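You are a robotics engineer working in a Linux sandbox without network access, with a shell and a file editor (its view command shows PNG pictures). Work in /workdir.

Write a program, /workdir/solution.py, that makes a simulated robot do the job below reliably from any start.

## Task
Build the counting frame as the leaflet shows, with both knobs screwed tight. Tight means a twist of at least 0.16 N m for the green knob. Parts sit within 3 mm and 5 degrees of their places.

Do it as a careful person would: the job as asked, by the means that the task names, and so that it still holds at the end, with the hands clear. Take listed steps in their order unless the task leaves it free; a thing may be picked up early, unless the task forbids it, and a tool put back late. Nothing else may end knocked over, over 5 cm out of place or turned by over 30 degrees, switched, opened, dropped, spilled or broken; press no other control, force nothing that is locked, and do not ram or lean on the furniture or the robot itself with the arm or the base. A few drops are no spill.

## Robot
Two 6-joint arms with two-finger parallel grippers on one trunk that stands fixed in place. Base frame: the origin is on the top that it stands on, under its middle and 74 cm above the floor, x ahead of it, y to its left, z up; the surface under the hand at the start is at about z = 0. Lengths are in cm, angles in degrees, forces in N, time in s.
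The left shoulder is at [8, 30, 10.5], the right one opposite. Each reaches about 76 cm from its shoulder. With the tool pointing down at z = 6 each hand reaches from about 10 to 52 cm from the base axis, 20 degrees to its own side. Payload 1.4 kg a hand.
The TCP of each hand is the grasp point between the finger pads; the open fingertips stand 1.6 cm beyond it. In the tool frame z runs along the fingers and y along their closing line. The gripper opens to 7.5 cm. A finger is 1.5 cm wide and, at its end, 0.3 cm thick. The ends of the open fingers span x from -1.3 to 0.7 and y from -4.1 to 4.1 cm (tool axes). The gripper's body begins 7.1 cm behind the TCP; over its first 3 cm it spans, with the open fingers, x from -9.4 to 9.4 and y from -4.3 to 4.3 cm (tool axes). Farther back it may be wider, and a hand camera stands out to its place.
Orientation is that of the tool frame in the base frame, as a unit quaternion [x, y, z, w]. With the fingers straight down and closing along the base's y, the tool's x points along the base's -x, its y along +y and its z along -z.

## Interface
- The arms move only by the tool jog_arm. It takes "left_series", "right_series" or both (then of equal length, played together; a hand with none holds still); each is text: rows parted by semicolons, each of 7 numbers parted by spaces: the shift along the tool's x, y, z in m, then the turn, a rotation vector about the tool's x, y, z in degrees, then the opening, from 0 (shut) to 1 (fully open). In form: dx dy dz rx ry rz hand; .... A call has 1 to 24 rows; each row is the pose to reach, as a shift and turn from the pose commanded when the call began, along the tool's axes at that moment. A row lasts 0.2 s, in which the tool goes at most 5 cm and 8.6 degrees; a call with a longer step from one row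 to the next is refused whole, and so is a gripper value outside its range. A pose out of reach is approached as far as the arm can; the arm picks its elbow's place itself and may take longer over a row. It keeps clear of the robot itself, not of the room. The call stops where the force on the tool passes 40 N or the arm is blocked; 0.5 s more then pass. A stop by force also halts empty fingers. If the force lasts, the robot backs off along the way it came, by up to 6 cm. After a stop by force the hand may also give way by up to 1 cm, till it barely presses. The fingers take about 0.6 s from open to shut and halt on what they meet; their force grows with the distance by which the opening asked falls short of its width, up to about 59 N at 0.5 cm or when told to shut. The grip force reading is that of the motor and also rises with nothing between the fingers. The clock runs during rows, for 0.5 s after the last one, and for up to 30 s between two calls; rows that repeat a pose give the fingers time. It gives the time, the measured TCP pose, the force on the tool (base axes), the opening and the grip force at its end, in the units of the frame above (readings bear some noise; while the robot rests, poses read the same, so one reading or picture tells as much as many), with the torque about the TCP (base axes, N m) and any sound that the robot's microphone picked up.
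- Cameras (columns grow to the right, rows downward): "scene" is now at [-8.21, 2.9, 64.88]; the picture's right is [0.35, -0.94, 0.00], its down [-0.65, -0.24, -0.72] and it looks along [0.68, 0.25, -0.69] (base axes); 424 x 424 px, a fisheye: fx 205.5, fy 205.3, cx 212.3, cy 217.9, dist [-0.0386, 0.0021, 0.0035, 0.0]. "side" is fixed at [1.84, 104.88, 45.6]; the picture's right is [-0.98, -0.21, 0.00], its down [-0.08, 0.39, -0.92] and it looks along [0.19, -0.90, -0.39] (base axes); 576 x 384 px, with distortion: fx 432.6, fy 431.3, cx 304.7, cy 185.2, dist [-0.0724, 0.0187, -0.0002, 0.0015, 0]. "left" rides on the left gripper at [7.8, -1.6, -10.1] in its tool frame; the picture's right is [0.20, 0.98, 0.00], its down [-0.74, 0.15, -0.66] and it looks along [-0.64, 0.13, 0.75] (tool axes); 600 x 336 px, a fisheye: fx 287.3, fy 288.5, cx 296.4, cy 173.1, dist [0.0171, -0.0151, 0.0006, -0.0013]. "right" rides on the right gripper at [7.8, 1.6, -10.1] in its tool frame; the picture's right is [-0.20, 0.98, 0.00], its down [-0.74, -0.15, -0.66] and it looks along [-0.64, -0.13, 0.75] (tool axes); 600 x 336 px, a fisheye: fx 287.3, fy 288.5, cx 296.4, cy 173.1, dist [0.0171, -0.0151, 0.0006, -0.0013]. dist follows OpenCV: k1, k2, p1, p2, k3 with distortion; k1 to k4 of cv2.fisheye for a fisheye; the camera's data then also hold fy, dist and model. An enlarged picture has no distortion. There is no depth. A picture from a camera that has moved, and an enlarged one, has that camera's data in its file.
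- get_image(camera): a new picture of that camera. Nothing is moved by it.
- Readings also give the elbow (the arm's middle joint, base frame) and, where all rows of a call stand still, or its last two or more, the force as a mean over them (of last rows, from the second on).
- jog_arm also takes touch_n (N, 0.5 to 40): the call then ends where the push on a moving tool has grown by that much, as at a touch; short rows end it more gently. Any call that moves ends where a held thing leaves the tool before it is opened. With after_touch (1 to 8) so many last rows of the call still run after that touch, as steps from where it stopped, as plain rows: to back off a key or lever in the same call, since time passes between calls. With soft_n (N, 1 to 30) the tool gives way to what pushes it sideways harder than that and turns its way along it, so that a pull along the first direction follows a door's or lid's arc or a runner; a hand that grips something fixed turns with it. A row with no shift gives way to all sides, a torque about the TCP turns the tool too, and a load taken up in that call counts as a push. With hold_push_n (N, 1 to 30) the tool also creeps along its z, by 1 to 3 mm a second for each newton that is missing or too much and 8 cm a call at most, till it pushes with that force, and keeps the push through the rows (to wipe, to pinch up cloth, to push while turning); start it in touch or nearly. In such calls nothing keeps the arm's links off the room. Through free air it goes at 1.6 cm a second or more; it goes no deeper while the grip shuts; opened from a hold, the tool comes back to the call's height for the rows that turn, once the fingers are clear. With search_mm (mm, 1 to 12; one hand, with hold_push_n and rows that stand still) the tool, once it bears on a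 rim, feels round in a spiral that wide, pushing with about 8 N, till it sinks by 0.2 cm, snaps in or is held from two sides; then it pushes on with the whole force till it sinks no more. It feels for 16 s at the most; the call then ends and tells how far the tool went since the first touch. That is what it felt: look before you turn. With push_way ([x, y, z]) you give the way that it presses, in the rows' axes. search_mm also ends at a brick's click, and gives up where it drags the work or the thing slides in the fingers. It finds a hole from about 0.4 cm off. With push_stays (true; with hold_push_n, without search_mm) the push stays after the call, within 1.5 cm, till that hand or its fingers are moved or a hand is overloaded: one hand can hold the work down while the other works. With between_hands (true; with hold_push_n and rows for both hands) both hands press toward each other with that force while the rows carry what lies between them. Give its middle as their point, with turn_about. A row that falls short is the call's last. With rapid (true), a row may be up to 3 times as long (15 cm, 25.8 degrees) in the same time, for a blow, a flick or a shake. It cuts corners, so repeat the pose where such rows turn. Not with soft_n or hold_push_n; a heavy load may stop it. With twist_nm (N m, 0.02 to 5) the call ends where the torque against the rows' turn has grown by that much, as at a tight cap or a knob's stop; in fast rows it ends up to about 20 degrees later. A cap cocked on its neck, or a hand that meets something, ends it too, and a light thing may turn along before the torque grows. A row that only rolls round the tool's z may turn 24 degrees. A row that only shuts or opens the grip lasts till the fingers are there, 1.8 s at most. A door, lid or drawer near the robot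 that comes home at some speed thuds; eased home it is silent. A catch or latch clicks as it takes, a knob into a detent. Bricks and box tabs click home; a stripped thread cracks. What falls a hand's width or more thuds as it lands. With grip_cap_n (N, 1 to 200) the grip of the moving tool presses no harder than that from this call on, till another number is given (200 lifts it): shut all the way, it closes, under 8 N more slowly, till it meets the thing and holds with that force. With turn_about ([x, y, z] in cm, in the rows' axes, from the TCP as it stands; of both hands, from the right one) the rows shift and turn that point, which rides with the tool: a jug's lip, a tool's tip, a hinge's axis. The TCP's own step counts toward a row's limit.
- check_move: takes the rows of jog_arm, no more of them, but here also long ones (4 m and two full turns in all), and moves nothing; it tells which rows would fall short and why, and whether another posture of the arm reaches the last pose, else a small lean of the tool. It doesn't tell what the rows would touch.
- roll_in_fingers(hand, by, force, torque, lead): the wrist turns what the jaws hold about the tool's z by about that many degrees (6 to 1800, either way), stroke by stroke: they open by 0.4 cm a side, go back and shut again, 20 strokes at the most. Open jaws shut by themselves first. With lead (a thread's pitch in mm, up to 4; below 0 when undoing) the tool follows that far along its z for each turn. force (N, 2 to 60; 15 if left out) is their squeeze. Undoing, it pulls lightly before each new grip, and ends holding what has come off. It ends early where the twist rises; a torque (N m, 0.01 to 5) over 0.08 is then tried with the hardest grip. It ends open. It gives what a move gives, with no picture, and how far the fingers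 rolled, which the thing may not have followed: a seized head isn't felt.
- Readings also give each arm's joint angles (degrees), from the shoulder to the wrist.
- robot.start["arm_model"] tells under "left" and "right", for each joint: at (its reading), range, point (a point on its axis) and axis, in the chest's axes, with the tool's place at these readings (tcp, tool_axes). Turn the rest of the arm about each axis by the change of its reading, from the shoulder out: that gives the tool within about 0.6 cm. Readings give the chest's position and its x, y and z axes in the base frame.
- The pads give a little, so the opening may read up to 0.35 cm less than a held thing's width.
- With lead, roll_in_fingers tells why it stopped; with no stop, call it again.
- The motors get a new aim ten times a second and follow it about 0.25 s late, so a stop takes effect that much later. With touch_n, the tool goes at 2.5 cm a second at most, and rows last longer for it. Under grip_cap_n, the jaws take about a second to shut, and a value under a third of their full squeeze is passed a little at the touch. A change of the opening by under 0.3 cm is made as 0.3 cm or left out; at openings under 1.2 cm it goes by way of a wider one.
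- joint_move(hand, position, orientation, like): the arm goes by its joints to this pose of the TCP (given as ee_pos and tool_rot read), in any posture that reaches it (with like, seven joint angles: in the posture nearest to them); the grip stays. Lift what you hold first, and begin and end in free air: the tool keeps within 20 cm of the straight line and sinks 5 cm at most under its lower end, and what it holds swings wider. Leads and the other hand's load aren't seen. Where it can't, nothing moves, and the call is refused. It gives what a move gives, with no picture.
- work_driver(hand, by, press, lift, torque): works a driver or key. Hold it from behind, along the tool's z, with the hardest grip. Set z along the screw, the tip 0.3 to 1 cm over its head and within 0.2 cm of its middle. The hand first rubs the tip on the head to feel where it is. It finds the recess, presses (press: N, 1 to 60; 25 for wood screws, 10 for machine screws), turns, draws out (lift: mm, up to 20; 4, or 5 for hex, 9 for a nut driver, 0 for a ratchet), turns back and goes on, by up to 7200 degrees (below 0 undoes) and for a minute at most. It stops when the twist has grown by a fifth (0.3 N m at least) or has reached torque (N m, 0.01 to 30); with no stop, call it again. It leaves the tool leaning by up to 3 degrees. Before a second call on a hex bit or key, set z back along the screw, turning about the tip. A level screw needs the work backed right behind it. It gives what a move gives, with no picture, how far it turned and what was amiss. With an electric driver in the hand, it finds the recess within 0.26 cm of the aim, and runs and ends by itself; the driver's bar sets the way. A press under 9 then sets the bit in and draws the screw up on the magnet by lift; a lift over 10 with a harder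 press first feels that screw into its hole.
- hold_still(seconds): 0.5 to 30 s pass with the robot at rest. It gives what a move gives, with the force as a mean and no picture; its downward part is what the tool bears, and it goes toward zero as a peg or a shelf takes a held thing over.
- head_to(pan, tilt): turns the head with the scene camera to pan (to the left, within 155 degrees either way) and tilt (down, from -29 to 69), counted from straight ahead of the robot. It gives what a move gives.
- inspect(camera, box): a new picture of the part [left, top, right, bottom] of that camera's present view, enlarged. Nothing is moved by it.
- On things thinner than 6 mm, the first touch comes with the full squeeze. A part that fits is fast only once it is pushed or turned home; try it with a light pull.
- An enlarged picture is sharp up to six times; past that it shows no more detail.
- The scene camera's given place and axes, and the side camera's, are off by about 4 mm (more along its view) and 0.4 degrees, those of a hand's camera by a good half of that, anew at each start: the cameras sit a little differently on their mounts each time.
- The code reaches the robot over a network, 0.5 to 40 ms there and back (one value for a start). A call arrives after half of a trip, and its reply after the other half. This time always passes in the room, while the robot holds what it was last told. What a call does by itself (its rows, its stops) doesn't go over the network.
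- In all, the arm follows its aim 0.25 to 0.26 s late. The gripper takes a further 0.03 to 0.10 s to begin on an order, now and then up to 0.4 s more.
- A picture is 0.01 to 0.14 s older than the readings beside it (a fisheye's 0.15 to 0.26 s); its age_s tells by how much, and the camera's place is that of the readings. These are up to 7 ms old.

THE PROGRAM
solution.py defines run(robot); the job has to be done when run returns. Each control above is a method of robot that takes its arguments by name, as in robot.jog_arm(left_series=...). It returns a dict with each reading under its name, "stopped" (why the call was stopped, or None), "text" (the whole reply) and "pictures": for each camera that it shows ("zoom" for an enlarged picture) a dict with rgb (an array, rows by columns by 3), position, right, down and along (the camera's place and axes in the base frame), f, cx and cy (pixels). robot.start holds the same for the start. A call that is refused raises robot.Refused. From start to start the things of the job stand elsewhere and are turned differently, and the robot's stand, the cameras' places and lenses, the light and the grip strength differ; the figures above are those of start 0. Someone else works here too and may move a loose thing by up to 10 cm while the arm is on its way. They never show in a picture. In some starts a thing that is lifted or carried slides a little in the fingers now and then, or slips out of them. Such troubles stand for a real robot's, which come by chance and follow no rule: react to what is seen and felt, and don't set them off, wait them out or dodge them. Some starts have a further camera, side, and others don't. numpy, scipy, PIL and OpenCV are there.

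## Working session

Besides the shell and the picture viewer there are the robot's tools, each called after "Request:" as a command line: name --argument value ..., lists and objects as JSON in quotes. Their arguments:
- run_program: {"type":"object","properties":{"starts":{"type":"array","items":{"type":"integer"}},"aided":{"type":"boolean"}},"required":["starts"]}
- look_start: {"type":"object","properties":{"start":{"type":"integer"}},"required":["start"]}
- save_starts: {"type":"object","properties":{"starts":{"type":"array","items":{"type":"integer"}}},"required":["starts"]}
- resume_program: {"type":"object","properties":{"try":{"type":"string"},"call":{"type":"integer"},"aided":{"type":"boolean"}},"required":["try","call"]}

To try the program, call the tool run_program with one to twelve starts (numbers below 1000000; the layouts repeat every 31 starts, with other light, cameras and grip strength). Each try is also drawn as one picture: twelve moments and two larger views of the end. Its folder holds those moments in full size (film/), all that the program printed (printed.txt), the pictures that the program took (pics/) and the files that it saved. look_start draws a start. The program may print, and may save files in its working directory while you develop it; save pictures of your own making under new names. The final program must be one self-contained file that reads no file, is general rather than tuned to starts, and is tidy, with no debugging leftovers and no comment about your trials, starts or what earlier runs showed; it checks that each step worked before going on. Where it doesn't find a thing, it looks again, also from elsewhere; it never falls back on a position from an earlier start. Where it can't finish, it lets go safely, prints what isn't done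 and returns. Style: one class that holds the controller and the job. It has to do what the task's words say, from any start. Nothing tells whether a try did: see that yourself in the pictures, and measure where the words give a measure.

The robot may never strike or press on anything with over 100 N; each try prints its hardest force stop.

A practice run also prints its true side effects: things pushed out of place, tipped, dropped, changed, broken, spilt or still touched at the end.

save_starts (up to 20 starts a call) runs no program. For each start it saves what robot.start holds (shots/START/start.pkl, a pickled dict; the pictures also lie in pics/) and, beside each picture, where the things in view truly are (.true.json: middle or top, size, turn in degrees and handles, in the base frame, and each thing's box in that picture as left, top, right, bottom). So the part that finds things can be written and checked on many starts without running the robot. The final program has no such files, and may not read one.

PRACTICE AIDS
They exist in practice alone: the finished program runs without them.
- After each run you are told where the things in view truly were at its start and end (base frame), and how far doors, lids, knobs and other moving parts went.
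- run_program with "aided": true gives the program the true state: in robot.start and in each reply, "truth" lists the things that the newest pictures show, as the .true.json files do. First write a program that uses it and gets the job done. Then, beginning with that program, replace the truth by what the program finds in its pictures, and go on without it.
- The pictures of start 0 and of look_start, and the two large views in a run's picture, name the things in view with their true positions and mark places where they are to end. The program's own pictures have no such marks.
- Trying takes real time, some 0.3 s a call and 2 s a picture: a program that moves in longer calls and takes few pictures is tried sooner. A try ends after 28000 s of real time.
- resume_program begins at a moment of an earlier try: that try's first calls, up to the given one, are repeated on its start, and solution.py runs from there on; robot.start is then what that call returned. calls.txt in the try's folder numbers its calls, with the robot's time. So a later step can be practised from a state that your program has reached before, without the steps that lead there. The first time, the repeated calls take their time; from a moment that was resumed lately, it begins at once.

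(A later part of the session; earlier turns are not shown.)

```bash
cd /workdir; pkill -f kin.py; cat src/b_state.py; ls runs | tail -n 14; cat harness.py
```

```text
class FrameBuilder:
    """The controller and the job."""

    def __init__(self, robot):
        self.robot = robot
        self.random = np.random.default_rng(0)
        self.cov = np.zeros((0, 0))     # of all errors that the filter estimates
        self.slots = {}                 # where a thing's errors are in cov
        self.things = {}                # name: kind, parent, pose in the parent's frame
        self.adrift = set()             # things in the filter that are being looked for anew
        self.tight = set()              # the x of each post whose knob is tight
        self.turned = {-POST_X: 0, POST_X: 0}       # how far the knob on each post has been turned
        self.setbacks = 0               # troubles since the last step that worked
        self.arms = {}
        self.lenses = {}
        self.head = np.eye(4)           # the scene camera's pose as the robot gives it
        self.reading = robot.start
        self.put('trunk', 'mount', np.eye(4), [0, 0, 0, 1.2, 1.5, 0])
        self.things['footing'] = dict(kind='footing', parent=None, pose=np.eye(4))
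        for hand in HANDS:
            self.add_arm(hand)
        self.take_reading(robot.start)
        for eye in ('scene',) + HANDS:
            self.add_camera(eye)

    # ---- The estimated state -------------------------------------------------------------

    def reserve(self, name, spread):
        if name not in self.slots:
            self.slots[name] = len(self.cov) + np.arange(6)
            self.cov = np.pad(self.cov, (0, 6))
        slot = self.slots[name]
        self.cov[slot, :] = self.cov[:, slot] = 0
        self.cov[slot, slot] = np.square(spread)

    def add_arm(self, hand):
        model = self.reading['arm_model'][hand]
        chest = np.array(self.reading['chest position'])
        axes, points = unit(np.array(model['axis'])[JOINTS]), np.array(model['point'])[JOINTS] + chest
        screws = np.zeros((6, 4, 4))
        screws[:, :3, :3] = np.cross(np.eye(3)[None], axes[:, None])
        screws[:, :3, 3] = np.cross(points, axes)
        tool = pose(np.array(model['tcp']) + chest, turn(turn_vector(np.array(model['tool_axes']).T)))
        limits = np.array(model['range'])[JOINTS]
        self.arms[hand] = dict(
            axes=axes, points=points, screws=screws, tool=tool, at=np.array(model['at'])[JOINTS],
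            low=limits[:, 0] + JOINT_MARGIN, high=limits[:, 1] - JOINT_MARGIN,
            bias=np.zeros(6), play=np.zeros(6), angles=np.array(model['at'])[JOINTS],
            command=self.read_pose(hand), way=np.zeros(6), trim=np.zeros(6), opening=FULL_OPENING, held=None,
            engaged=False, snags=[])
        self.put(hand + ' mount', 'mount', np.eye(4), [2, 2, 2, 0.3, 0.3, 0.2], 'trunk')
        self.reserve((hand, 'bias'), [0.8, 1.0, 1.0, 2.5, 2.0, 2.0])
        self.reserve((hand, 'play'), PLAY)
        self.pin(hand, [0, 0, 0], None, tool[:3, 3], [0.4] * 3)         # in sum, the errors shift the TCP but little
        for kind in ('finger+', 'finger-', 'palm'):
            self.things[f'{hand} {kind}'] = dict(kind=kind, parent=hand, pose=np.eye(4))

    def add_camera(self, eye):
        view = self.make_view(eye, self.robot.start['pictures'][eye])
        self.lenses[eye] = {key: view[key] for key in ('focal', 'centre', 'fisheye', 'size', 'tint')}
        if eye == 'scene':
            self.head = view['given']
            self.put(eye + ' eye', 'mount', np.eye(4), [0.3, 0.3, 0.5, 0.35, 0.35, 0.35], 'head')
        else:
            mount = self.arms[eye]['mount'] = inverse(self.motor_pose(eye, self.arms[eye]['angles'])) @ view['given']
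            self.put(eye + ' eye', 'mount', mount, [0.17, 0.17, 0.25, 0.2, 0.2, 0.2], eye)

    def put(self, name, kind, local, spread, parent=None):
        """Enters a thing anew, with the spread of its shift and turn in its own axes."""
        self.things[name] = dict(kind=kind, parent=parent, pose=local)
        self.reserve(name, spread)

    def loosen(self, name, spread, frame=None):
        """Lets a thing have shifted and turned by about so much, in its own or another frame."""
        own = self.where(name)
        link = np.linalg.solve(twists(own), twists(own if frame is None else frame)) * spread
        self.cov[np.ix_(self.slots[name], self.slots[name])] += link @ link.T

    def where(self, name):
        """The estimated true pose of a thing or of a hand's TCP."""
        if name is None:
            return np.eye(4)
        if name == 'head':
            return self.head
        if name in HANDS:
            return self.tool_pose(name, self.true_angles(name))
        thing = self.things[name]
        return self.where(thing['parent']) @ thing['pose']

    def true_angles(self, hand):
        arm = self.arms[hand]
        return arm['angles'] + arm['bias'] + arm['play']

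    def sway(self, name):
        """The twist that each of the filter's errors gives to a thing."""
        result = np.zeros((6, len(self.cov)))
        if name in HANDS:
            result = self.sway(name + ' mount')
            axes, points = self.joint_axes(name, self.chain(name, self.true_angles(name)))
            for part in ('bias', 'play'):
                result[:, self.slots[name, part]] = np.radians(np.hstack([np.cross(points, axes), axes]).T)
        elif name in self.things:
            result = self.sway(self.things[name]['parent'])
            if name in self.slots:
                result[:, self.slots[name]] = twists(self.where(name))
        return result

    def correct(self, errors):
        for name, slot in self.slots.items():
            step = errors[slot]
            if name in self.things:
                self.things[name]['pose'] = self.things[name]['pose'] @ pose(step[:3], turn(step[3:]))
            elif name[0] in HANDS:
                self.arms[name[0]][name[1]] = self.arms[name[0]][name[1]] + step

    def attach(self, name, parent):
        """From now on a thing moves with another."""
        own = self.where(name)
        link = np.eye(len(self.cov))
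        link[self.slots[name]] = np.linalg.solve(twists(own), self.sway(name) - self.sway(parent))
        self.cov = link @ self.cov @ link.T
        self.things[name].update(parent=parent, pose=inverse(self.where(parent)) @ own)

    def pin(self, name, point, other, place, spread):
        """Tells the filter that a point of a thing lies at a place of another, along the axes given a spread."""
        frame, point = self.where(other), carry(self.where(name), point)
        known = np.isfinite(spread)
        sway = self.sway(name) - self.sway(other)
        rates = (frame[:3, :3].T @ (sway[:3] + np.cross(sway[3:].T, point).T))[known]
        gain = self.cov @ rates.T @ np.linalg.inv(rates @ self.cov @ rates.T + np.diag(np.square(spread)[known]))
        self.correct(gain @ (place - carry(inverse(frame), point))[known])
        self.cov -= gain @ rates @ self.cov

    def doubt(self, name, other, point):
        """The spread, along x, y and z, of one thing's place against another's at a point."""
        sway = self.sway(name) - self.sway(other)
        shift = sway[:3] + np.cross(sway[3:].T, point).T
        return np.sqrt(np.abs(np.diag(shift @ self.cov @ shift.T)))

    def named(self, *kinds):
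        return [name for name, thing in self.things.items() if thing['kind'] in kinds]

    def loose(self, *kinds):
        return [name for name in self.named(*kinds) if self.things[name]['parent'] != 'base']

    def fitted(self, *kinds, x=None):
        """The parts of some kinds, or of any, that are on the base; with an x, those at that hole or post."""
        return [name for name in self.named(*(kinds or HANDLING)) if self.things[name]['parent'] == 'base'
                and (x is None or abs(self.things[name]['pose'][0, 3] - x) < 2)]

    def vacant(self):
        """The places on the base that are still empty."""
        return [(kind, x, z) for kind, x, z in PLACES
                if all(abs(self.things[name]['pose'][2, 3] - z) > 1.2 for name in self.fitted(kind, x=x))]

    def put_on_base(self, name, kind, x, z):
        self.put(name, kind, pose([x, 0, z]), HANDLING[kind]['play'], 'base')

    def spare_name(self, kind):
        if STOCK[kind] == 1:
            return kind
        return next(name for name in (f'{kind} {i + 1}' for i in range(STOCK[kind])) if name not in self.things)

    def carrying(self):
        return any(arm['held'] for arm in self.arms.values())

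    def snapshot(self):
        return (self.cov.copy(), {name: dict(thing) for name, thing in self.things.items()},
                {hand: (arm['bias'], arm['play']) for hand, arm in self.arms.items()})

    def restore(self, snapshot):
        self.cov = np.pad(snapshot[0], (0, len(self.cov) - len(snapshot[0])))
        self.things = {name: dict(thing) for name, thing in snapshot[1].items()}
        for hand, arm in self.arms.items():
            arm['bias'], arm['play'] = snapshot[2][hand]

    # ---- Kinematics ----------------------------------------------------------------------

    def chain(self, hand, angles):
        """How each link has moved from its pose in the arm's model."""
        arm = self.arms[hand]
        change = np.radians(angles - arm['at'])[..., None, None]
        links = np.eye(4) + np.sin(change) * arm['screws'] + (1 - np.cos(change)) * (arm['screws'] @ arm['screws'])
        links[..., 0, :, :] = self.where(hand + ' mount') @ links[..., 0, :, :]
        for i in range(1, 6):
            links[..., i, :, :] = links[..., i - 1, :, :] @ links[..., i, :, :]
        return links

    def joint_axes(self, hand, links):
        arm = self.arms[hand]
        rotations = links[..., :3, :3]
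        return ((rotations @ arm['axes'][..., None])[..., 0],
                (rotations @ arm['points'][..., None])[..., 0] + links[..., :3, 3])

    def tool_pose(self, hand, angles):
        return self.chain(hand, angles)[..., 5, :, :] @ self.arms[hand]['tool']

    def motor_pose(self, hand, angles):
        """The tool pose that the robot reads, or is to be given, for its motors' angles."""
        return inverse(self.where(hand + ' mount')) @ self.tool_pose(hand, angles)

    def motor_angles(self, hand, reading, seed):
        return self.solve(hand, self.where(hand + ' mount') @ reading, seed)[0][0]

    def solve(self, hand, poses, seed=None):
        """Joint angles for tool poses, and their distance from the joints' limits (below 0: out of reach)."""
        arm = self.arms[hand]
        poses = np.reshape(poses, (-1, 4, 4))
        if seed is None:
            bearing = heading(poses[:, :3, 3] - arm['points'][0])
            roll = (heading(poses[:, :3, 1]) - 90 - bearing + 180) % 360 - 180
            seed = np.tile([0.0, 10, 90, 60, 90, 0], (len(poses), 1))
            seed[:, 0], seed[:, 5] = bearing * arm['axes'][0, 2], roll * arm['axes'][5, 2]
        angles = np.array(np.broadcast_to(seed, (len(poses), 6)), float)
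        weights = np.array([1, 1, 1, 20, 20, 20.0])
        for _ in range(30):
            links = self.chain(hand, angles)
            now = links[:, 5] @ arm['tool']
            axes, points = self.joint_axes(hand, links)
            error = weights * np.hstack([poses[:, :3, 3] - now[:, :3, 3], np.radians(
                turn_vector(poses[:, :3, :3] @ now[:, :3, :3].transpose(0, 2, 1)))])
            if np.abs(error).max() < 1e-3:
                break
            rates = weights * np.concatenate([np.cross(axes, now[:, None, :3, 3] - points), axes], 2)
            step = np.degrees(np.linalg.solve(rates @ rates.transpose(0, 2, 1) + 0.5 * np.eye(6),
                                              rates @ error[..., None])[..., 0])
            angles += step * np.minimum(1, 25 / (np.abs(step).max(1, keepdims=True) + 1e-9))
        motors = angles - arm['bias']
        margin = np.minimum(motors - arm['low'], arm['high'] - motors).min(1)
        return angles, np.where(np.abs(error).max(1) < 0.02, margin, -99.0)

044_start93
044_start95
045_start125
045_start127
045_start129
045_start130
045_start132
045_start133
045_start134
045_start136
045_start140
045_start141
045_start142
045_start145
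"""development aids: logging, truth, overlays"""
import sys, time, pickle, json, os
sys.path.insert(0,'/workdir')
from core import *
import core
np.set_printoptions(precision=2,suppress=True,linewidth=170)
class Link:
    def __init__(s,robot):
        s._r=robot; s.start=robot.start; s.Refused=robot.Refused; s.n=0; s.log=[]; s.truth=robot.start.get('truth'); s.t=0
    def __getattr__(s,name):
        def call(**k):
            t0=time.time(); r=getattr(s._r,name)(**k); s.n+=1; r['real']=time.time()-t0; r['wall']=time.time()
            if r.get('truth'): s.truth=r['truth']
            s.t=r.get('t',s.t)
            s.log.append((s.n,name,k,{a:b for a,b in r.items() if a not in('pictures',)}))
            if name in('jog_arm','joint_move','roll_in_fingers'):
                extra=[l for l in r['text'].split('\n') if not l.startswith(('left_','right_','chest','head','t:','truth')) and 'allow a turn' not in l and 'stops so far' not in l and 'mean' not in l]
                if extra or r['stopped']: print(f'  [{s.n}] !!',r['stopped'],extra)
            return r
        return call
class Dev(FrameBuilder):
    shots=True
    def __init__(s,robot,resume=None):
        link=robot if isinstance(robot,Link) else Link(robot)
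        if resume:
            d=pickle.load(open(resume,'rb')); link.n=d.pop('_n'); s.__dict__.update(d); s.robot=link; s.turned={-9.8:0,9.8:0}|s.turned; s.__dict__.setdefault('setbacks',0); [(a.setdefault('engaged',False),a.setdefault('snags',[])) for a in s.arms.values()]
        else: super().__init__(link)
    def checkpoint(s,tag):
        d={k:v for k,v in s.__dict__.items() if k!='robot'}; d['_n']=s.robot.n
        pickle.dump(d,open(f'ck_{s.robot.n}.pkl','wb')); print(f'== {tag}: call {s.robot.n} t={s.robot.t}')
    def save(s): pickle.dump(s.robot.log,open('log.pkl','wb'))
    def overlay(s,view,names=None):
        im=np.clip(view['rgb'][:,:,::-1],0,255).astype(np.uint8).copy()
        e=s.outline(view,names or [n for n in s.things if n in s.slots])
        for u in s.project(view,s.where(view['eye']+' eye'),e['points']): cv2.circle(im,tuple(int(x) for x in np.round(u*8)),6,(255,0,255),-1,cv2.LINE_AA,3)
        return im
    def track(s,view,names=None,**k):
        if getattr(s,'dump',False):
            pickle.dump({k:v for k,v in s.__dict__.items() if k!='robot'}|{'_n':s.robot.n,'_names':names,'_view':{k:(v.astype(np.uint8) if k=='rgb' else v) for k,v in view.items() if k in('rgb','eye','given','focal','centre','fisheye')}},open(f'tr_{s.robot.n:04d}.pkl','wb'))
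        r=super().track(view,names,**k)
        if s.shots: cv2.imwrite(f'ov_{s.robot.n:04d}_{view["eye"]}.jpg',s.overlay(view,names),[1,88])
        return r
    def from_truth(s,tr,noise=0):
        cnt={}; rods=[]; beads=[]
        for t in tr:
            n=t['name']; c=np.array(t['centre'],float); y=t['yaw']
            if 'base' in n: s.put('base','base',upright([c[0],c[1],0],y),[.1,.1,0,0,0,.5])
            elif 'rail' in n: s.put('rail','rail',upright([c[0],c[1],0],y),[.1,.1,0,0,0,.5])
            elif 'tray' in n: pass
            elif 'rod' in n: rods.append((c,y))
            else:
                k='knob' if 'knob' in n else n.split()[0]; cnt[k]=cnt.get(k,0)+1
                s.put(f'{k} {cnt[k]}',k,upright(c),[.1,.1,0,0,0,0])
                if k!='knob': beads.append((c,y))
        if beads: m=np.mean([c for c,y in beads],0); s.put('tray','tray',upright([m[0],m[1],0],beads[0][1]),[0]*6)
        m=np.mean([c for c,y in rods],0); s.put('holder','holder',upright([m[0],m[1],0],heading(rods[-1][0]-rods[0][0])),[0]*6)
        for i,(c,y) in enumerate(rods): s.put(f'rod {i+1}','rod',upright([c[0],c[1],.5]),[.3,.3,0,2,2,0])
    def true_of(s,name):
        w=s.where(name); kind=s.things[name]['kind']; key={'base':'base','rail':'rail','rod':'rod','knob':'knob'}.get(kind,kind)
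        c=carry(w,{'base':[0,0,9.3],'rail':[0,0,.85],'rod':[0,0,8]}.get(kind,[0,0,0]))
        ts=[t for t in s.robot.truth or [] if key in t['name']]
        if not ts: return None
        t=min(ts,key=lambda t:np.linalg.norm(c-t['centre']))
        return f"{name}: true {t['centre']} yaw {t['yaw']} tilt {t['tilt']} | est-true {c-t['centre']} lean {lean(w):.1f}"

class T(Dev):
    """prints what happens"""
    focus='base'; t0=time.time(); allswings=False; skip=()
    def steps_left(s): return [x for x in super().steps_left() if not any(k in x[0] for k in s.skip)]
    def say(s,*a): print(f'  [{s.robot.n}]',*a,flush=True)
    def truth_of(s,name):
        if name not in s.things: return ''
        r=s.true_of(name); return r or ''
    def track(s,view,names=None):
        a={n:s.where(n)[:3,3] for n in(s.focus,'base') if n in s.things}
        sup=super().track(view,names)
        s.say('see',view['eye'],f'f{view["focal"][0]:.0f}',' '.join(f'{k}:{v[0]:.2f}/{v[1]}'+(f' {s.where(k)[:3,3]-a[k]}' if k in a else '') for k,v in sorted(sup.items()) if k in a or v[0]<.25 and v[1]>10))
        return sup
    def explain(s,views,names,scales):
        log=[]; a={n:s.where(n)[:3,3] for n in names}; dv=views[0]
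        def tr(view,_=None):
            r=FrameBuilder.track(s,view); log.append(' '.join(f'{r.get(n,(0,0))[0]:.2f}/{r.get(n,(0,0))[1]}' for n in names)); return r
        s.pre_dump(views[0],names); s.track=tr; r=None
        try: r=super().explain(views,names,scales); return r
        finally:
            del s.track; view=views[0]; k=len(views)
            for i,v in enumerate(views): cv2.imwrite(f'ov_{s.robot.n:04d}_{v["eye"]}{i or ""}.jpg',s.overlay(v),[1,88])
            s.say('confirm',view['eye'],names,' | '.join(' + '.join(log[i:i+k]) for i in range(0,len(log),k)),*[s.where(n)[:3,3]-a[n] for n in names],'MOVED '+r[0] if r and r[0] else '')
    def pre_dump(s,view,doubts):
        if getattr(s,'dump',False): pickle.dump({k:v for k,v in s.__dict__.items() if k!='robot'}|{'_n':s.robot.n,'_doubts':doubts,'_view':{k:(v.astype(np.uint8) if k=='rgb' else v) for k,v in view.items() if k in('rgb','eye','given','focal','centre','fisheye')}},open(f'tr_{s.robot.n:04d}.pkl','wb'))
    def shows(s,view,name):
        r=s.track(view).get(name,(0,0)); s.say('shows',view['eye'],name,np.round(r,2)); return r[1]>=6 and r[0]>.3
    def err(s,hand,goal):
        w=s.where(hand); return f'{w[:3,3]-goal[:3,3]} rot {turn_vector(w[:3,:3]@goal[:3,:3].T).round(1)}'
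    def settle(s,hand,posture,points,within):
        n=s.robot.n; e=s.astray(hand,posture,points); super().settle(hand,posture,points,within); s.say(f'settle x{s.robot.n-n} {e:.2f} -> {s.astray(hand,posture,points):.2f}')
    def nod(s,hand,angle):
        r=super().nod(hand,angle); s.say(f'nod short {r:.2f} F',s.reading[hand+'_wrist_force'],s.truth_of(s.focus)); return r
    def glide(s,hand,goal,*a,**k):
        r=super().glide(hand,goal,*a,**k); s.say('glide',s.err(hand,goal),'F',s.reading[hand+'_wrist_force']); return r
    def travel(s,hand,goal):
        t=time.time(); super().travel(hand,goal); s.say('travel',hand,s.err(hand,goal) if np.ndim(goal)==2 else '',s.arms[hand]['angles'].round(),round(time.time()-t,1))
    def approach(s,hand,name,tool):
        s.focus=name; print('APPROACH',hand,name,tool[:3,3],'tilt',round(180-lean(tool))); super().approach(hand,name,tool); s.say('at',s.truth_of(name))
    def take(s,hand,name,tool):
        super().take(hand,name,tool); s.say('taken: width',s.width(hand),'grip',s.things[name]['pose'][:3,3],s.truth_of(name))
    def poise(s,hand,*a):
        r=super().poise(hand,*a); s.say('poised',s.truth_of(s.focus),'| base',s.truth_of('base').split('|')[-1]); return r
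    def swing(s,hand,point,grip,az,**k):
        r=super().swing(hand,point,grip,az,**k)
        if 'push' in k or s.allswings: s.say('swing',k.get('push'),round(s.turned.get(s.things[s.focus]['pose'][0,3],0)),r,np.round([az[0],az[-1]]),'M',s.reading[hand+'_torque'],'F',s.reading[hand+'_wrist_force'],f'z {s.where(s.focus)[2,3]:.2f}',s.truth_of(s.focus).split(': ')[-1],s.truth_of('base').split(': ')[-1].split('|')[0])
        return r
    def enter(s,hand,goal,plan,spots,press):
        n=[0]
        def p(*a): n[0]+=1; return press(*a)
        try: super().enter(hand,goal,plan,spots,p)
        finally:
            if n[0]>1: print('NOTE tries',n[0])
    def take_stock(s):
        if not s.__dict__.pop('resumed',False): super().take_stock()
    def survey(s):
        super().survey(); print('SURVEY wanting',s.wanting())
        for n in s.named(*HANDLING): print('    ',s.truth_of(n) or (n,s.where(n)[:3,3]))
    def step(s,f,*a):
        s.checkpoint(f'{f.__name__}{a} real {time.time()-s.t0:.0f}'); f(*a); print('  done',s.truth_of(s.focus))
    def fit_rod(s,*a): s.step(super().fit_rod,*a)
    def thread_bead(s,*a): s.step(super().thread_bead,*a)
    def fit_rail(s,*a): s.step(super().fit_rail,*a)
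    def start_knob(s,*a): s.step(super().start_knob,*a)
    def tighten(s,*a): s.step(super().tighten,*a)
    def shift_base(s,*a):
        s.checkpoint('shift_base'); b=s.truth_of('base').split('|')[0]; super().shift_base(*a); print('NOTE shift',a[0],a[2],a[1][-1][:2,3]-a[1][0][:2,3],round(heading(a[1][-1][:3,0])-heading(a[1][0][:3,0])),b[10:],'>',s.truth_of('base')[10:])
class Tee:
    def __init__(s): s.f=open('log.txt','w'); s.o=sys.stdout; s.buf=''; s.last=''
    def write(s,t):
        s.f.write(t); s.buf+=t
        while '\n' in s.buf:
            l,s.buf=s.buf.split('\n',1)
            if l.startswith('=='): s.last=l[3:].split(' real')[0]+' @'+l.split('call ')[-1].split()[0]
            if l.startswith(('Setback','Not done','The counting','real time','NOTE')) or '!!' in l and 'heard: thud' not in l: s.o.write(f'{l[:170]} [{s.last}]\n')
    def flush(s): s.f.flush()
def go(robot,resume=None,dump=False,skip=(),cls=None):
    sys.stdout=tee=Tee()
    d=(cls or T)(robot,resume=resume); d.dump=dump; d.skip=skip
    try:
        if resume: d.resumed=True; d.work(); d.finish()
        else: d.build()
    finally:
        d.save(); print('real time',round(time.time()-T.t0),'calls',d.robot.n,'t',d.robot.t); tee.flush(); sys.stdout=tee.o

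def go_fresh(robot,start,dump=True,cls=None,turned=None):
    """resume an unlogged try: a new controller, from the saved start and the present readings"""
    link=Link(robot); now=robot.start; link.start=pickle.load(open(f'/workdir/shots/{start}/start.pkl','rb'))
    d=(cls or T)(link); d.dump=dump; link.truth=now.get('truth')
    for h in HANDS: d.track(d.make_view(h,link.start['pictures'][h]),[h+' finger+',h+' finger-'])
    d.take_reading(now)
    for h,a in d.arms.items(): a['command']=d.read_pose(h); a['opening']=d.width(h)
    d.picture('scene')
    try:
        for h in HANDS: d.withdraw(h); d.park(h)
        d.turn_head([25,5,0]); d.picture('scene'); t=[t for t in link.truth if 'base' in t['name']][0]
        d.put('base','base',upright([*t['centre'][:2],0],t['yaw']),[.7,.7,0,0,0,2])
        for kind,x,z in PLACES: d.put_on_base(d.spare_name(kind),kind,x,z)
        d.take_stock(); d.turned.update(turned or {}); d.resumed=True; d.work(); d.finish()
    finally:
        d.save(); print('real time',round(time.time()-T.t0),'calls',d.robot.n,'t',d.robot.t)
```

```bash
cd /workdir; cat src/d_vision.py
```

```text
    # ---- Pictures ------------------------------------------------------------------------

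    def make_view(self, eye, picture):
        rgb = picture['rgb'].astype(np.float32)
        axes = np.array([picture['right'], picture['down'], picture['along']]).T
        red, green, blue = np.log(cv2.GaussianBlur(rgb, (0, 0), 0.8) + 12).transpose(2, 0, 1)
        greenness, warmth = 2 * green - red - blue, red - blue
        if eye in self.lenses:
            tint = self.lenses[eye]['tint']
        else:
            grey = (np.abs(greenness) < 0.12) & (warmth < 0.08) & (warmth > -0.3) & (green > 3.9)
            tint = float(np.median(greenness[grey])) if grey.sum() > 500 else 0.0
        return dict(eye=eye, rgb=rgb, sharp=cv2.GaussianBlur(rgb, (0, 0), 0.7), soft=cv2.GaussianBlur(rgb, (0, 0), 3.5),
                    given=pose(picture['position'], turn(turn_vector(axes))),
                    focal=np.array([picture['f'], picture.get('fy', picture['f'])]),
                    centre=np.array([picture['cx'], picture['cy']]), size=np.array(rgb.shape[1::-1]),
                    fisheye=picture['dist'] if picture.get('model') == 'fisheye' else None,
                    tint=tint, greenness=greenness - tint, warmth=warmth, level=green, paints={})

    def picture(self, eye, points=None):
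        """A new view from a camera: all of it, or enlarged round some points."""
        if points is None:
            picture = self.robot.get_image(camera=eye)['pictures'][eye]
        else:
            lens = self.lenses[eye]
            pixels = self.project(lens, self.where(eye + ' eye'), np.reshape(points, (-1, 3)))
            pixels = np.clip(pixels, 0, lens['size'])
            half = np.clip(np.ptp(pixels, axis=0).max() / 2 + 10, lens['size'].max() / 12, lens['size'].min() / 2 - 1)
            middle = np.clip((pixels.min(0) + pixels.max(0)) / 2, half, lens['size'] - half)
            box = [int(value) for value in np.concatenate([middle - half, middle + half])]
            picture = self.robot.inspect(camera=eye, box=box)['pictures']['zoom']
        view = self.make_view(eye, picture)
        if eye == 'scene':
            self.head = view['given']
        else:
            arm = self.arms[eye]
            arm['angles'] = self.motor_angles(eye, view['given'] @ inverse(arm['mount']), arm['angles'])
        return view

    def turn_head(self, point):
        offset = np.asarray(point) - self.head[:3, 3]
        pan, tilt = heading(offset), np.degrees(np.arctan2(-offset[2], np.hypot(*offset[:2])))
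        if unit(offset) @ self.head[:3, 2] < np.cos(np.radians(12)):
            self.take_reading(self.robot.head_to(pan=float(pan), tilt=float(min(tilt, 68))))
            self.take_reading(self.robot.hold_still(seconds=0.5))
            self.picture('scene')
            self.loosen('scene eye', [0.02, 0.02, 0.02, 0.03, 0.03, 0.03])

    def head_view(self, points):
        self.turn_head((np.min(points, axis=0) + np.max(points, axis=0)) / 2)
        return self.picture('scene', points)

    @staticmethod
    def project(lens, camera, points):
        local = (points - camera[:3, 3]) @ camera[:3, :3]
        if lens['fisheye'] is None:
            return lens['centre'] + lens['focal'] * local[..., :2] / np.maximum(local[..., 2:], 1e-3)
        radius = np.linalg.norm(local[..., :2], axis=-1, keepdims=True) + 1e-9
        angle = np.arctan2(radius, local[..., 2:])
        bent = angle * np.polyval(np.append(lens['fisheye'][::-1], 1), np.minimum(angle ** 2, 2))
        return lens['centre'] + lens['focal'] * local[..., :2] / radius * bent

    @staticmethod
    def sample(image, pixels):
        grid = pixels.reshape(-1, pixels.shape[-2], 2).astype(np.float32)
        values = cv2.remap(image, grid, None, cv2.INTER_LINEAR, borderMode=cv2.BORDER_REPLICATE)
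        return values.reshape(pixels.shape[:-1] + image.shape[2:])

    @staticmethod
    def paint_map(view, paint):
        """How well each pixel's colour fits a paint, from 0 to 1."""
        if paint not in view['paints']:
            def rise(values, low, high):
                return np.clip((values - low) / (high - low), 0, 1)
            green, warm, level = view['greenness'], view['warmth'], view['level']
            view['paints'][paint] = {
                'wood': lambda: rise(green, 0.0, 0.07) * rise(green, 0.38, 0.24) * rise(warm - np.maximum(green, 0.1), -0.02, 0.09),
                'red': lambda: rise(green, -0.2, -0.4) * rise(warm, 0.15, 0.4),
                'yellow': lambda: rise(green, 0.2, 0.4) * rise(warm, 0.3, 0.6),
                'blue': lambda: rise(warm, -0.3, -0.55),
                'green': lambda: rise(green, 0.2, 0.45) * rise(warm, 0.35, 0.15),
                'dark': lambda: rise(np.abs(green), 0.25, 0.12) * rise(warm, 0.3, 0.15) * rise(level, 5.1, 4.8),
                'steel': lambda: rise(np.abs(green), 0.25, 0.12) * rise(warm, 0.2, 0.05),
                'hole': lambda: rise(cv2.blur(level, (45, 45)) - level, 0.1, 0.4),
                'white': lambda: rise(np.abs(green), 0.12, 0.06) * rise(warm, 0.2, 0.1) * rise(level, 4.6, 4.85),
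            }[paint]().astype(np.float32)
        return view['paints'][paint]

    # ---- Tracking by outlines ------------------------------------------------------------

    def placed_solids(self):
        solids = []
        for name, thing in self.things.items():
            frame, standing = self.where(name), thing['kind'] == 'rod' and thing['parent'] is None
            solids += [(name, frame, part) for part in SHAPES['standing rod' if standing else thing['kind']]]
        return solids

    @staticmethod
    def hidden(eye, points, solids, owners):
        """Which points lie behind one of the solids, other than the one that they belong to."""
        result = np.zeros(len(points), bool)
        rays = points - eye
        lengths = np.linalg.norm(rays, axis=1)
        for index, (_, frame, part) in enumerate(solids):
            if part['flat']:
                continue
            middle = carry(frame, part['middle']) - eye
            near = np.linalg.norm(np.cross(rays, middle), axis=1) < (np.linalg.norm(part['half']) + 0.2) * lengths
            near = np.flatnonzero(near & ~result & (owners != index))
            planes = part['planes']
            room = 0.06 - planes[:, :3] @ carry(inverse(frame), eye) - planes[:, 3]
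            slopes = rays[near] @ frame[:3, :3] @ planes[:, :3].T + 1e-9
            enter = np.where(slopes < 0, room / slopes, 0).max(1)
            leave = np.where(slopes > 0, room / slopes, 9).min(1)
            result[near] = (enter < leave) & (enter < 1)
        return result

    def behind_arms(self, eye, points):
        """Which points lie behind an arm or the body of a hand."""
        balls = np.vstack([np.hstack([limbs, tool[:, :BODY_BALLS]])[0]
                           for limbs, tool in (self.arm_balls(hand, self.true_angles(hand)) for hand in HANDS)])
        centres, radii = balls[:, :3] - eye, balls[:, 3]
        squares, along = np.sum(centres ** 2, axis=1), unit(points - eye) @ centres.T
        between = (along > 0) & (along < np.linalg.norm(points - eye, axis=1)[:, None]) & (squares > (radii + 3) ** 2)
        return np.any(between & (squares - along ** 2 < radii ** 2), axis=1)

    def outline(self, view, names, spacing=5):
        """Points on the visible outlines of things, with their outward directions and their owners."""
        camera = self.where(view['eye'] + ' eye')
        eye = camera[:3, 3]
        solids = self.placed_solids()
        found = [np.zeros((0, 7))]
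        for index, (name, frame, part) in enumerate(solids):
            if name not in names or part['paint'] is None:
                continue
            corners = carry(frame, part['points'])
            rays = unit(corners - eye)
            ahead = unit(rays.mean(0))
            if (rays @ ahead).min() < 0.1 or (rays @ camera[:3, 2]).max() < 0.3:
                continue
            across = unit(np.cross(ahead, [0.31, 0.53, 0.79]))
            flat = rays @ np.array([across, np.cross(ahead, across)]).T / (rays @ ahead)[:, None]
            ring = cv2.convexHull((1000 * flat).astype(np.float32), returnPoints=False)[:, 0]
            after = np.roll(ring, -1)
            run = np.append(0, np.cumsum(np.linalg.norm(rays[after] - rays[ring], axis=1))) * view['focal'][0]
            count = int(np.clip(run[-1] / spacing, 12, 1500))
            at = np.interp((np.arange(count) + 0.5) * run[-1] / count, run, np.arange(len(run)))
            side = at.astype(int)
            first, second = corners[ring[side]], corners[after[side]]
            weight = (at - side) / np.linalg.norm(second - eye, axis=1)
            weight /= weight + (1 - at + side) / np.linalg.norm(first - eye, axis=1)
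            outward = unit(np.cross(first - eye, second - eye))
            outward *= -np.sign(outward @ ahead)[:, None]
            found.append(np.column_stack([first + weight[:, None] * (second - first), outward, np.full(count, index)]))
        found = np.vstack(found)
        pixels = self.project(view, camera, found[:, :3])
        found = found[np.all((pixels > 4) & (pixels < view['size'] - 5), axis=1)
                      & (unit(found[:, :3] - eye) @ camera[:3, 2] > 0.45)]
        owners = found[:, 6].astype(int)
        edge = dict(points=found[:, :3], outward=found[:, 3:6], owners=owners,
                    names=np.array([name for name, _, _ in solids])[owners],
                    paints=np.array([str(part['paint']) for _, _, part in solids])[owners])
        nearer = 0.5 * np.array([part['flat'] for _, _, part in solids])[owners, None] * unit(eye - edge['points'])
        seen = ~self.hidden(eye, edge['points'] + nearer, solids, owners) & ~self.behind_arms(eye, edge['points'])
        return {key: values[seen] for key, values in edge.items()}

    def linearise(self, view, edge):
        """The outline's pixels, their outward normals, and how the filter's errors would move them."""
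        camera, points = self.where(view['eye'] + ' eye'), edge['points']
        pixels = self.project(view, camera, points)
        slopes = np.stack([(self.project(view, camera, points + 1e-4 * axis) - pixels) * 1e4 for axis in np.eye(3)], 2)
        along = unit((slopes @ np.cross(edge['outward'], points - camera[:3, 3])[..., None])[..., 0])
        normals = np.column_stack([-along[:, 1], along[:, 0]])
        normals *= np.sign(np.einsum('ni,nij,nj->n', normals, slopes, edge['outward']))[:, None]
        by_twist = np.concatenate([slopes, np.cross(points[:, None], slopes)], 2)
        flow = np.zeros((len(points), 2, len(self.cov)))
        own = self.sway(view['eye'] + ' eye')
        for name in set(edge['names']):
            flow[edge['names'] == name] = by_twist[edge['names'] == name] @ (self.sway(name) - own)
        return pixels, normals, flow

    def paint_at(self, view, paints, pixels):
        """The fit of each outline point's paint at its row of pixels."""
        values = np.zeros(pixels.shape[:-1], np.float32)
        for paint in set(paints):
            values[paints == paint] = self.sample(self.paint_map(view, paint), pixels[paints == paint])
        return values

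    def search(self, view, names, root):
        """Tries out many likely errors and returns those under which the outlines fit the colours best."""
        edge = self.outline(view, names)
        if len(edge['points']) < 8:
            return np.zeros(len(root))
        chosen = self.random.permutation(len(edge['points']))[:350]
        edge = {key: values[chosen] for key, values in edge.items()}
        pixels, normals, flow = self.linearise(view, edge)
        spreads = flow.reshape(-1, len(root)) @ root
        sizes, modes = np.linalg.eigh(spreads.T @ spreads / len(pixels))
        sizes = np.sqrt(np.abs(sizes[::-1]))
        modes = root @ modes[:, ::-1][:, :min(8, np.sum(sizes > 1.2))]
        count = modes.shape[1]
        if not count:
            return np.zeros(len(root))
        moves = (flow @ modes).astype(np.float32)
        best, spread = np.zeros((1, count)), 1.4 * (sizes[:count] / sizes[0]) ** 0.5
        for scale in (1, 0.5, 0.25, 0.12, 0.06):
            tries = best[self.random.integers(len(best), size=700)]
            tries = np.vstack([best, tries + self.random.normal(size=tries.shape) * scale * spread])
            shifted = pixels[:, None] + (moves @ tries.T.astype(np.float32)).transpose(0, 2, 1)
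            step = max(2.5, 0.25 * scale * sizes[0]) * normals[:, None]
            fit = self.paint_at(view, edge['paints'], shifted - step) - self.paint_at(view, edge['paints'], shifted + step)
            score = 60 * fit.mean(0) - 0.5 * np.sum(tries ** 2, axis=1)
            best, spread = tries[np.argsort(-score)[:12]], 1.4 * (sizes[0] / sizes[:count]) ** 0.5
        return modes @ best[0]

    def find_edges(self, view, edge, pixels, normals, reach, size):
        """Along each normal, the offset of the likeliest edge and how far it can be trusted."""
        offsets = np.arange(-np.ceil(reach.max()) - 1, np.ceil(reach.max()) + 1.1, 0.5)

        def line(shift):
            return pixels[:, None] + (offsets + shift)[..., None] * normals[:, None]

        along = 1.5 * np.column_stack([-normals[:, 1], normals[:, 0]])[:, None]
        sharp, soft = (sum(self.sample(image, line(0.5) + side * along) - self.sample(image, line(-0.5) + side * along)
                           for side in (-1, 0, 1)) / 3 for image in (view['sharp'], view['soft']))
        change = sharp - soft
        change = 2.5 * change - 1.5 * change.mean(2, keepdims=True)
        strength = 1.35 * np.linalg.norm(change, axis=2) / (self.sample(view['soft'], line(0)).mean((1, 2))[:, None] + 20)
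        strength *= np.sum(sharp * (sharp - soft), axis=2) > 0
        # Lacquer mirrors the room at its rim and shows its colour only farther in.
        rim = np.where(np.isin(edge['paints'], LACQUERS), 0.2 * size, 0)[:, None]
        inside = np.max([self.paint_at(view, edge['paints'], line(-depth)) for depth in (2, 2 + rim / 2, 3 + rim)], axis=0)
        paint = (inside * (1 - 0.6 * self.paint_at(view, edge['paints'], line(3))))[:, 1:-1]
        before, peak, after = strength[:, :-2], strength[:, 1:-1], strength[:, 2:]
        trust = (peak >= before) * (peak > after) * peak ** 2 / (peak ** 2 + 0.07 ** 2) * paint
        offsets = offsets[1:-1]
        pick = np.arange(len(pixels)), np.argmax(trust * peak ** 0.3 * np.exp(-(offsets / reach[:, None]) ** 2), axis=1)
        bend = np.minimum(before[pick] - 2 * peak[pick] + after[pick], -1e-6)
        return offsets[pick[1]] + np.clip(0.25 * (before[pick] - after[pick]) / bend, -0.5, 0.5), trust[pick]

    def track(self, view, names=None):
        """Updates the filter from the outlines in a view. Returns the share of each outline that was found."""
        if names is None:
            names = [name for name in self.things if name in self.slots]
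        values, vectors = np.linalg.eigh(self.cov)
        root = (vectors * np.sqrt(np.abs(values)))[:, values > 1e-7]
        total = self.search(view, names, root)
        self.correct(total)
        support, count = {}, root.shape[1]
        for reach in (10, 7, 5, 3.5, 2.5, 2.5):
            edge = self.outline(view, names)
            if len(edge['points']) < 8:
                break
            pixels, normals, flow = self.linearise(view, edge)
            rates = np.einsum('ni,nij->nj', normals, flow)
            eye = self.where(view['eye'] + ' eye')[:3, 3]
            size = view['focal'][0] / np.linalg.norm(edge['points'] - eye, axis=1)       # pixels to the cm
            scale = max(1, np.median(size) / 35)
            reach = np.minimum(np.maximum(4 * np.linalg.norm(rates @ root, axis=1), 3.5 * scale), reach * scale)
            offsets, trust = self.find_edges(view, edge, pixels, normals, reach, size)
            offsets += rates @ total
            # In any one view, each solid may look a little too large or small, and a little shifted.
            quirks = np.column_stack([np.hypot(0.35, 0.015 * size), normals * np.hypot(0.15, 0.015 * size)[:, None]])
            owned = edge['owners'][:, None] == np.unique(edge['owners'])
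            design = np.hstack([rates @ root, (owned[:, :, None] * quirks[:, None]).reshape(len(pixels), -1)])
            misfit = offsets - rates @ total
            for _ in range(3):
                weights = trust / (1 + (misfit / (0.45 * reach)) ** 2) ** 2
                weighted = design.T * (weights / (0.7 ** 2 + (0.03 * size) ** 2))
                information = weighted @ design + np.eye(len(weighted))
                solution = np.linalg.solve(information, weighted @ offsets)
                misfit = offsets - design @ solution
            self.correct(root @ solution[:count] - total)
            total = root @ solution[:count]
            self.cov = root @ np.linalg.inv(information)[:count, :count] @ root.T
            support = {str(name): (float(weights[edge['names'] == name].mean()), int(np.sum(edge['names'] == name)))
                       for name in set(edge['names'])}
        return support

    def explain(self, views, names, scales):
        """Tracks some views under each guess at which of some things has moved, and how far, and keeps the best guess.

        Returns the thing that has moved, if any, and for each thing its support in all views and its least belief in one.
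        """
        before, best = self.snapshot(), (-1,)
        for moved, scale in [(None, 0), *product(names, scales)]:
            self.restore(before)
            if moved and self.things[moved]['parent'] in HANDS:
                self.loosen(moved, scale * SLIDE, self.where(self.things[moved]['parent']) @ pose(SEAT))
            elif moved:
                self.loosen(moved, scale ** 0.5 * NUDGE)
            supports, pooled, least = [self.track(view) for view in views], {}, {}
            for name in names:
                shares, counts = np.minimum([support.get(name, (0, 0)) for support in supports], 60).T
                pooled[name] = shares @ counts / max(counts.sum(), 1), counts.sum()
                least[name] = self.belief(shares, counts).min()
            score = sum(self.belief(*found) for found in pooled.values()) - 0.07 * scale ** 0.5
            if score > best[0]:
                best = (score, moved, pooled, least, self.snapshot())
        self.restore(best[4])
        return best[1:4]

    @staticmethod
    def belief(share, count):
        """The share of an outline that was found, drawn toward a middling one where few points are in view."""
        return (share * count + 0.4 * 8) / (count + 8)

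    def shows(self, view, name):
        """Tracks a view and tells whether a thing is plain to see in it."""
        share, count = self.track(view).get(name, (0, 0))
        return count >= 6 and share > 0.3

    def watch(self, hand, *names):
        """Makes sure of some things with a hand's camera, and with the head's too where that leaves a doubt.

        A rod always does, as one view tells little of how it leans.
        """
        if 'base' in names:
            self.loosen('base', CREEP)
        view, before = self.picture(hand), self.snapshot()
        moved, support, _ = self.explain([view], names, [1])
        doubtful = [name for name in names
                    if name == moved or support[name][0] < 0.3 or support[name][1] < 20 or self.things[name]['kind'] == 'rod']
        if doubtful:
            self.restore(before)
            views = [self.head_view(np.vstack([self.corners(name) for name in doubtful])), view]
            before = self.snapshot()
            support = self.explain(views, names, [1, 3])[1]
            for name in names:
                if self.belief(*support[name]) < 0.23 and self.things[name]['parent'] not in HANDS:
                    self.restore(before)
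                    raise RuntimeError(f'the {name} is not where it was')

    def look(self, hand):
        self.track(self.picture(hand))

    def peer(self, hand, points):
        """Looks closely, with a hand's camera and the head's, at the part in that hand and round some points."""
        name, points = self.arms[hand]['held'], (points[:, None] + [[3, 3, 3], [-3, -3, -3]]).reshape(-1, 3)
        views = [self.picture(hand), self.picture(hand, points), self.head_view(points)]
        before = self.snapshot()
        if self.explain(views, [name], [])[2][name] < 0.22:
            self.restore(before)
            if self.explain(views, [name], [1, 3])[2][name] < 0.12 - 0.04 * self.setbacks:
                self.restore(before)
                raise RuntimeError(f'the {name} is not seen in the {hand} hand')

    def corners(self, name):
        return carry(self.where(name), np.vstack([part['points'] for part in SHAPES[self.things[name]['kind']]]))
```

```bash
cd /workdir; grep -n "== start_knob" runs/045_start136/log.txt; n=$(grep -n "== start_knob" runs/045_start136/log.txt | head -1 | cut -d: -f1); sed -n "$n,+50p" runs/045_start136/log.txt | cut -c1-230
```

```text
489:== start_knob('knob', -9.8, 19.3) real 1314: call 591 t=973.3
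== start_knob('knob', -9.8, 19.3) real 1314: call 591 t=973.3
APPROACH right knob 2 [17.89 -3.1   1.89] tilt 43
  [593] travel left  [-140.   14.   63.   81.   90.    1.] 3.5
  [595] travel right [ 0.19 -0.   -0.03] rot [-0.3 -0.2  0.1] [ 77. -27. 148.  18. 108.  26.] 4.7
  [596] confirm right ('knob 2',) 0.68/29 | 0.68/29 [ 0. -0.  0.] 
  [597] glide [-0.19 -0.11 -0.2 ] rot [-0.2  0.1  0.3] F [-3.5, 0.5, 2.9]
  [598] confirm right ('knob 2',) 0.66/33 | 0.68/33 [-0. -0.  0.] 
  [599] glide [-0.08 -0.19 -0.21] rot [-0.5  0.1  0.3] F [-2.9, -0.4, 2.8]
  [600] nod short -0.08 F [0.0, 4.7, -0.1] knob 2: true [18.4, -2.6, 1.2] yaw -173.0 tilt 0 | est-true [0.03 0.08 0.  ] lean 0.0
  [600] at knob 2: true [18.4, -2.6, 1.2] yaw -173.0 tilt 0 | est-true [0.03 0.08 0.  ] lean 0.0
  [601] see right f287 base:0.19/190 [-0.01  0.   -0.  ] knob 2:0.62/36 [-0. -0.  0.]
  [603] glide [-0.03 -0.1  -0.36] rot [-0.8  0.3  0.3] F [-1.2, 0.2, -5.1]
  [604] confirm right ('knob 2',) 0.68/27 | 0.71/27 [-0.02  0.09  0.  ] 
  [604] taken: width 2.64 grip [-0.27 -0.02  1.07] knob 2: true [18.3, -2.7, 4.1] yaw -174.0 tilt 1 | est-true [0.05 0.23 0.01] lean 0.8
  [606] travel right [ 0.28 -0.26 -0.02] rot [-0.3 -0.8 -0.1] [ 74.  32.  46.  67.  62. -31.] 6.0
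  [607] confirm right ('knob 2', 'base') 0.65/27 0.36/11 | 0.69/27 0.36/11 | 0.65/27 0.39/11 [ 0.33 -0.03 -0.07] [-0.14  0.03  0.  ] 
  [608] confirm scene ('knob 2', 'base') 0.51/8 0.64/262 + 0.65/27 0.36/11 | 0.69/4 0.64/257 + 0.66/28 0.35/11 | 0.68/4 0.64/257 + 0.60/28 0.36/11 | 0.51/8 0.64/262 + 0.65/27 0.36/11 | 0.51/8 0.64/262 + 0.65/27 0.36/11 [ 0.5  -0.0
  [613] settle x4 0.08 -> 0.05
  [616] confirm right ['knob 2'] 0.61/27 + 0.60/83 + 0.43/11 [-0.16 -0.   -0.1 ] 
  [621] settle x4 0.18 -> 0.11
  [624] confirm right ['knob 2'] 0.62/27 + 0.56/83 + 0.43/12 [-0.05 -0.02 -0.02] 
  [628] settle x4 0.16 -> 0.55
  [631] confirm right ['knob 2'] 0.55/27 + 0.57/86 + 0.38/10 [ 0.31  0.04 -0.21] 
  [636] settle x4 0.54 -> 0.67
  [639] confirm right ['knob 2'] 0.52/27 + 0.54/86 + 0.32/10 [ 0.23  0.04 -0.17] 
Setback: the right hand does not line up.
  [640] glide [-0.04 -0.48 -1.45] rot [-3.4  0.8 -0.1] F [-2.7, -8.0, -8.8]
  [643] travel right  [-64.  -1.  61.  83.  89.   4.] 39.4
  [651] see scene f869 base:0.00/279 [-0.31 -0.12 -0.  ] blue 1:0.00/17 blue 2:0.00/16 blue 3:0.00/15 blue 4:0.00/16 rail:0.00/336 red 1:0.00/16 red 2:0.00/24 rod 1:0.00/13 yellow 1:0.00/25 yellow 2:0.00/16 yellow 3:0.00/15
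  [652] see scene f698 base:0.65/175 [ 0.09 -0.2   0.  ] blue 1:0.00/12 red 2:0.00/14 rod 1:0.05/13 yellow 2:0.08/11
  [652] see scene f698 base:0.64/186 [ 0. -0.  0.] red 1:0.00/12 rod 1:0.04/19 yellow 2:0.08/11
  [652] shows scene red 1 [ 0. 12.]
  [652] see scene f206 base:0.38/67 [ 0.  0. -0.]
  [652] see scene f205 
  [652] see scene f404 base:0.59/73 [ 0. -0. -0.] rod 1:0.00/13
  [652] see scene f448 
  [652] see scene f452 base:0.63/129 [ 0.  0. -0.] rod 1:0.05/17
  [652] see scene f552 base:0.62/78 [ 0. -0. -0.]
  [652] see scene f550 
  [654] travel left  [ 19. -15.  68.  77.  84. -93.] 7.8
  [655] see left f287 base:0.51/76 [-0.  0. -0.]
  [656] see left f287 base:0.51/76 [-0. -0. -0.]
  [658] travel left  [-140.   15.   61.   82.   91.    1.] 6.7
  [660] travel left  [-24.  -9.  87.  77.  63. 102.] 5.8
  [661] see left f287 
  [662] see left f287 
  [664] travel left  [-140.   15.   62.   82.   91.    1.] 4.7
  [666] travel left  [-16. -24.  91.  74.  94.  65.] 4.5
  [667] see left f287 
  [668] see left f287 
  [670] travel left  [-140.   14.   62.   82.   90.    1.] 4.4
```

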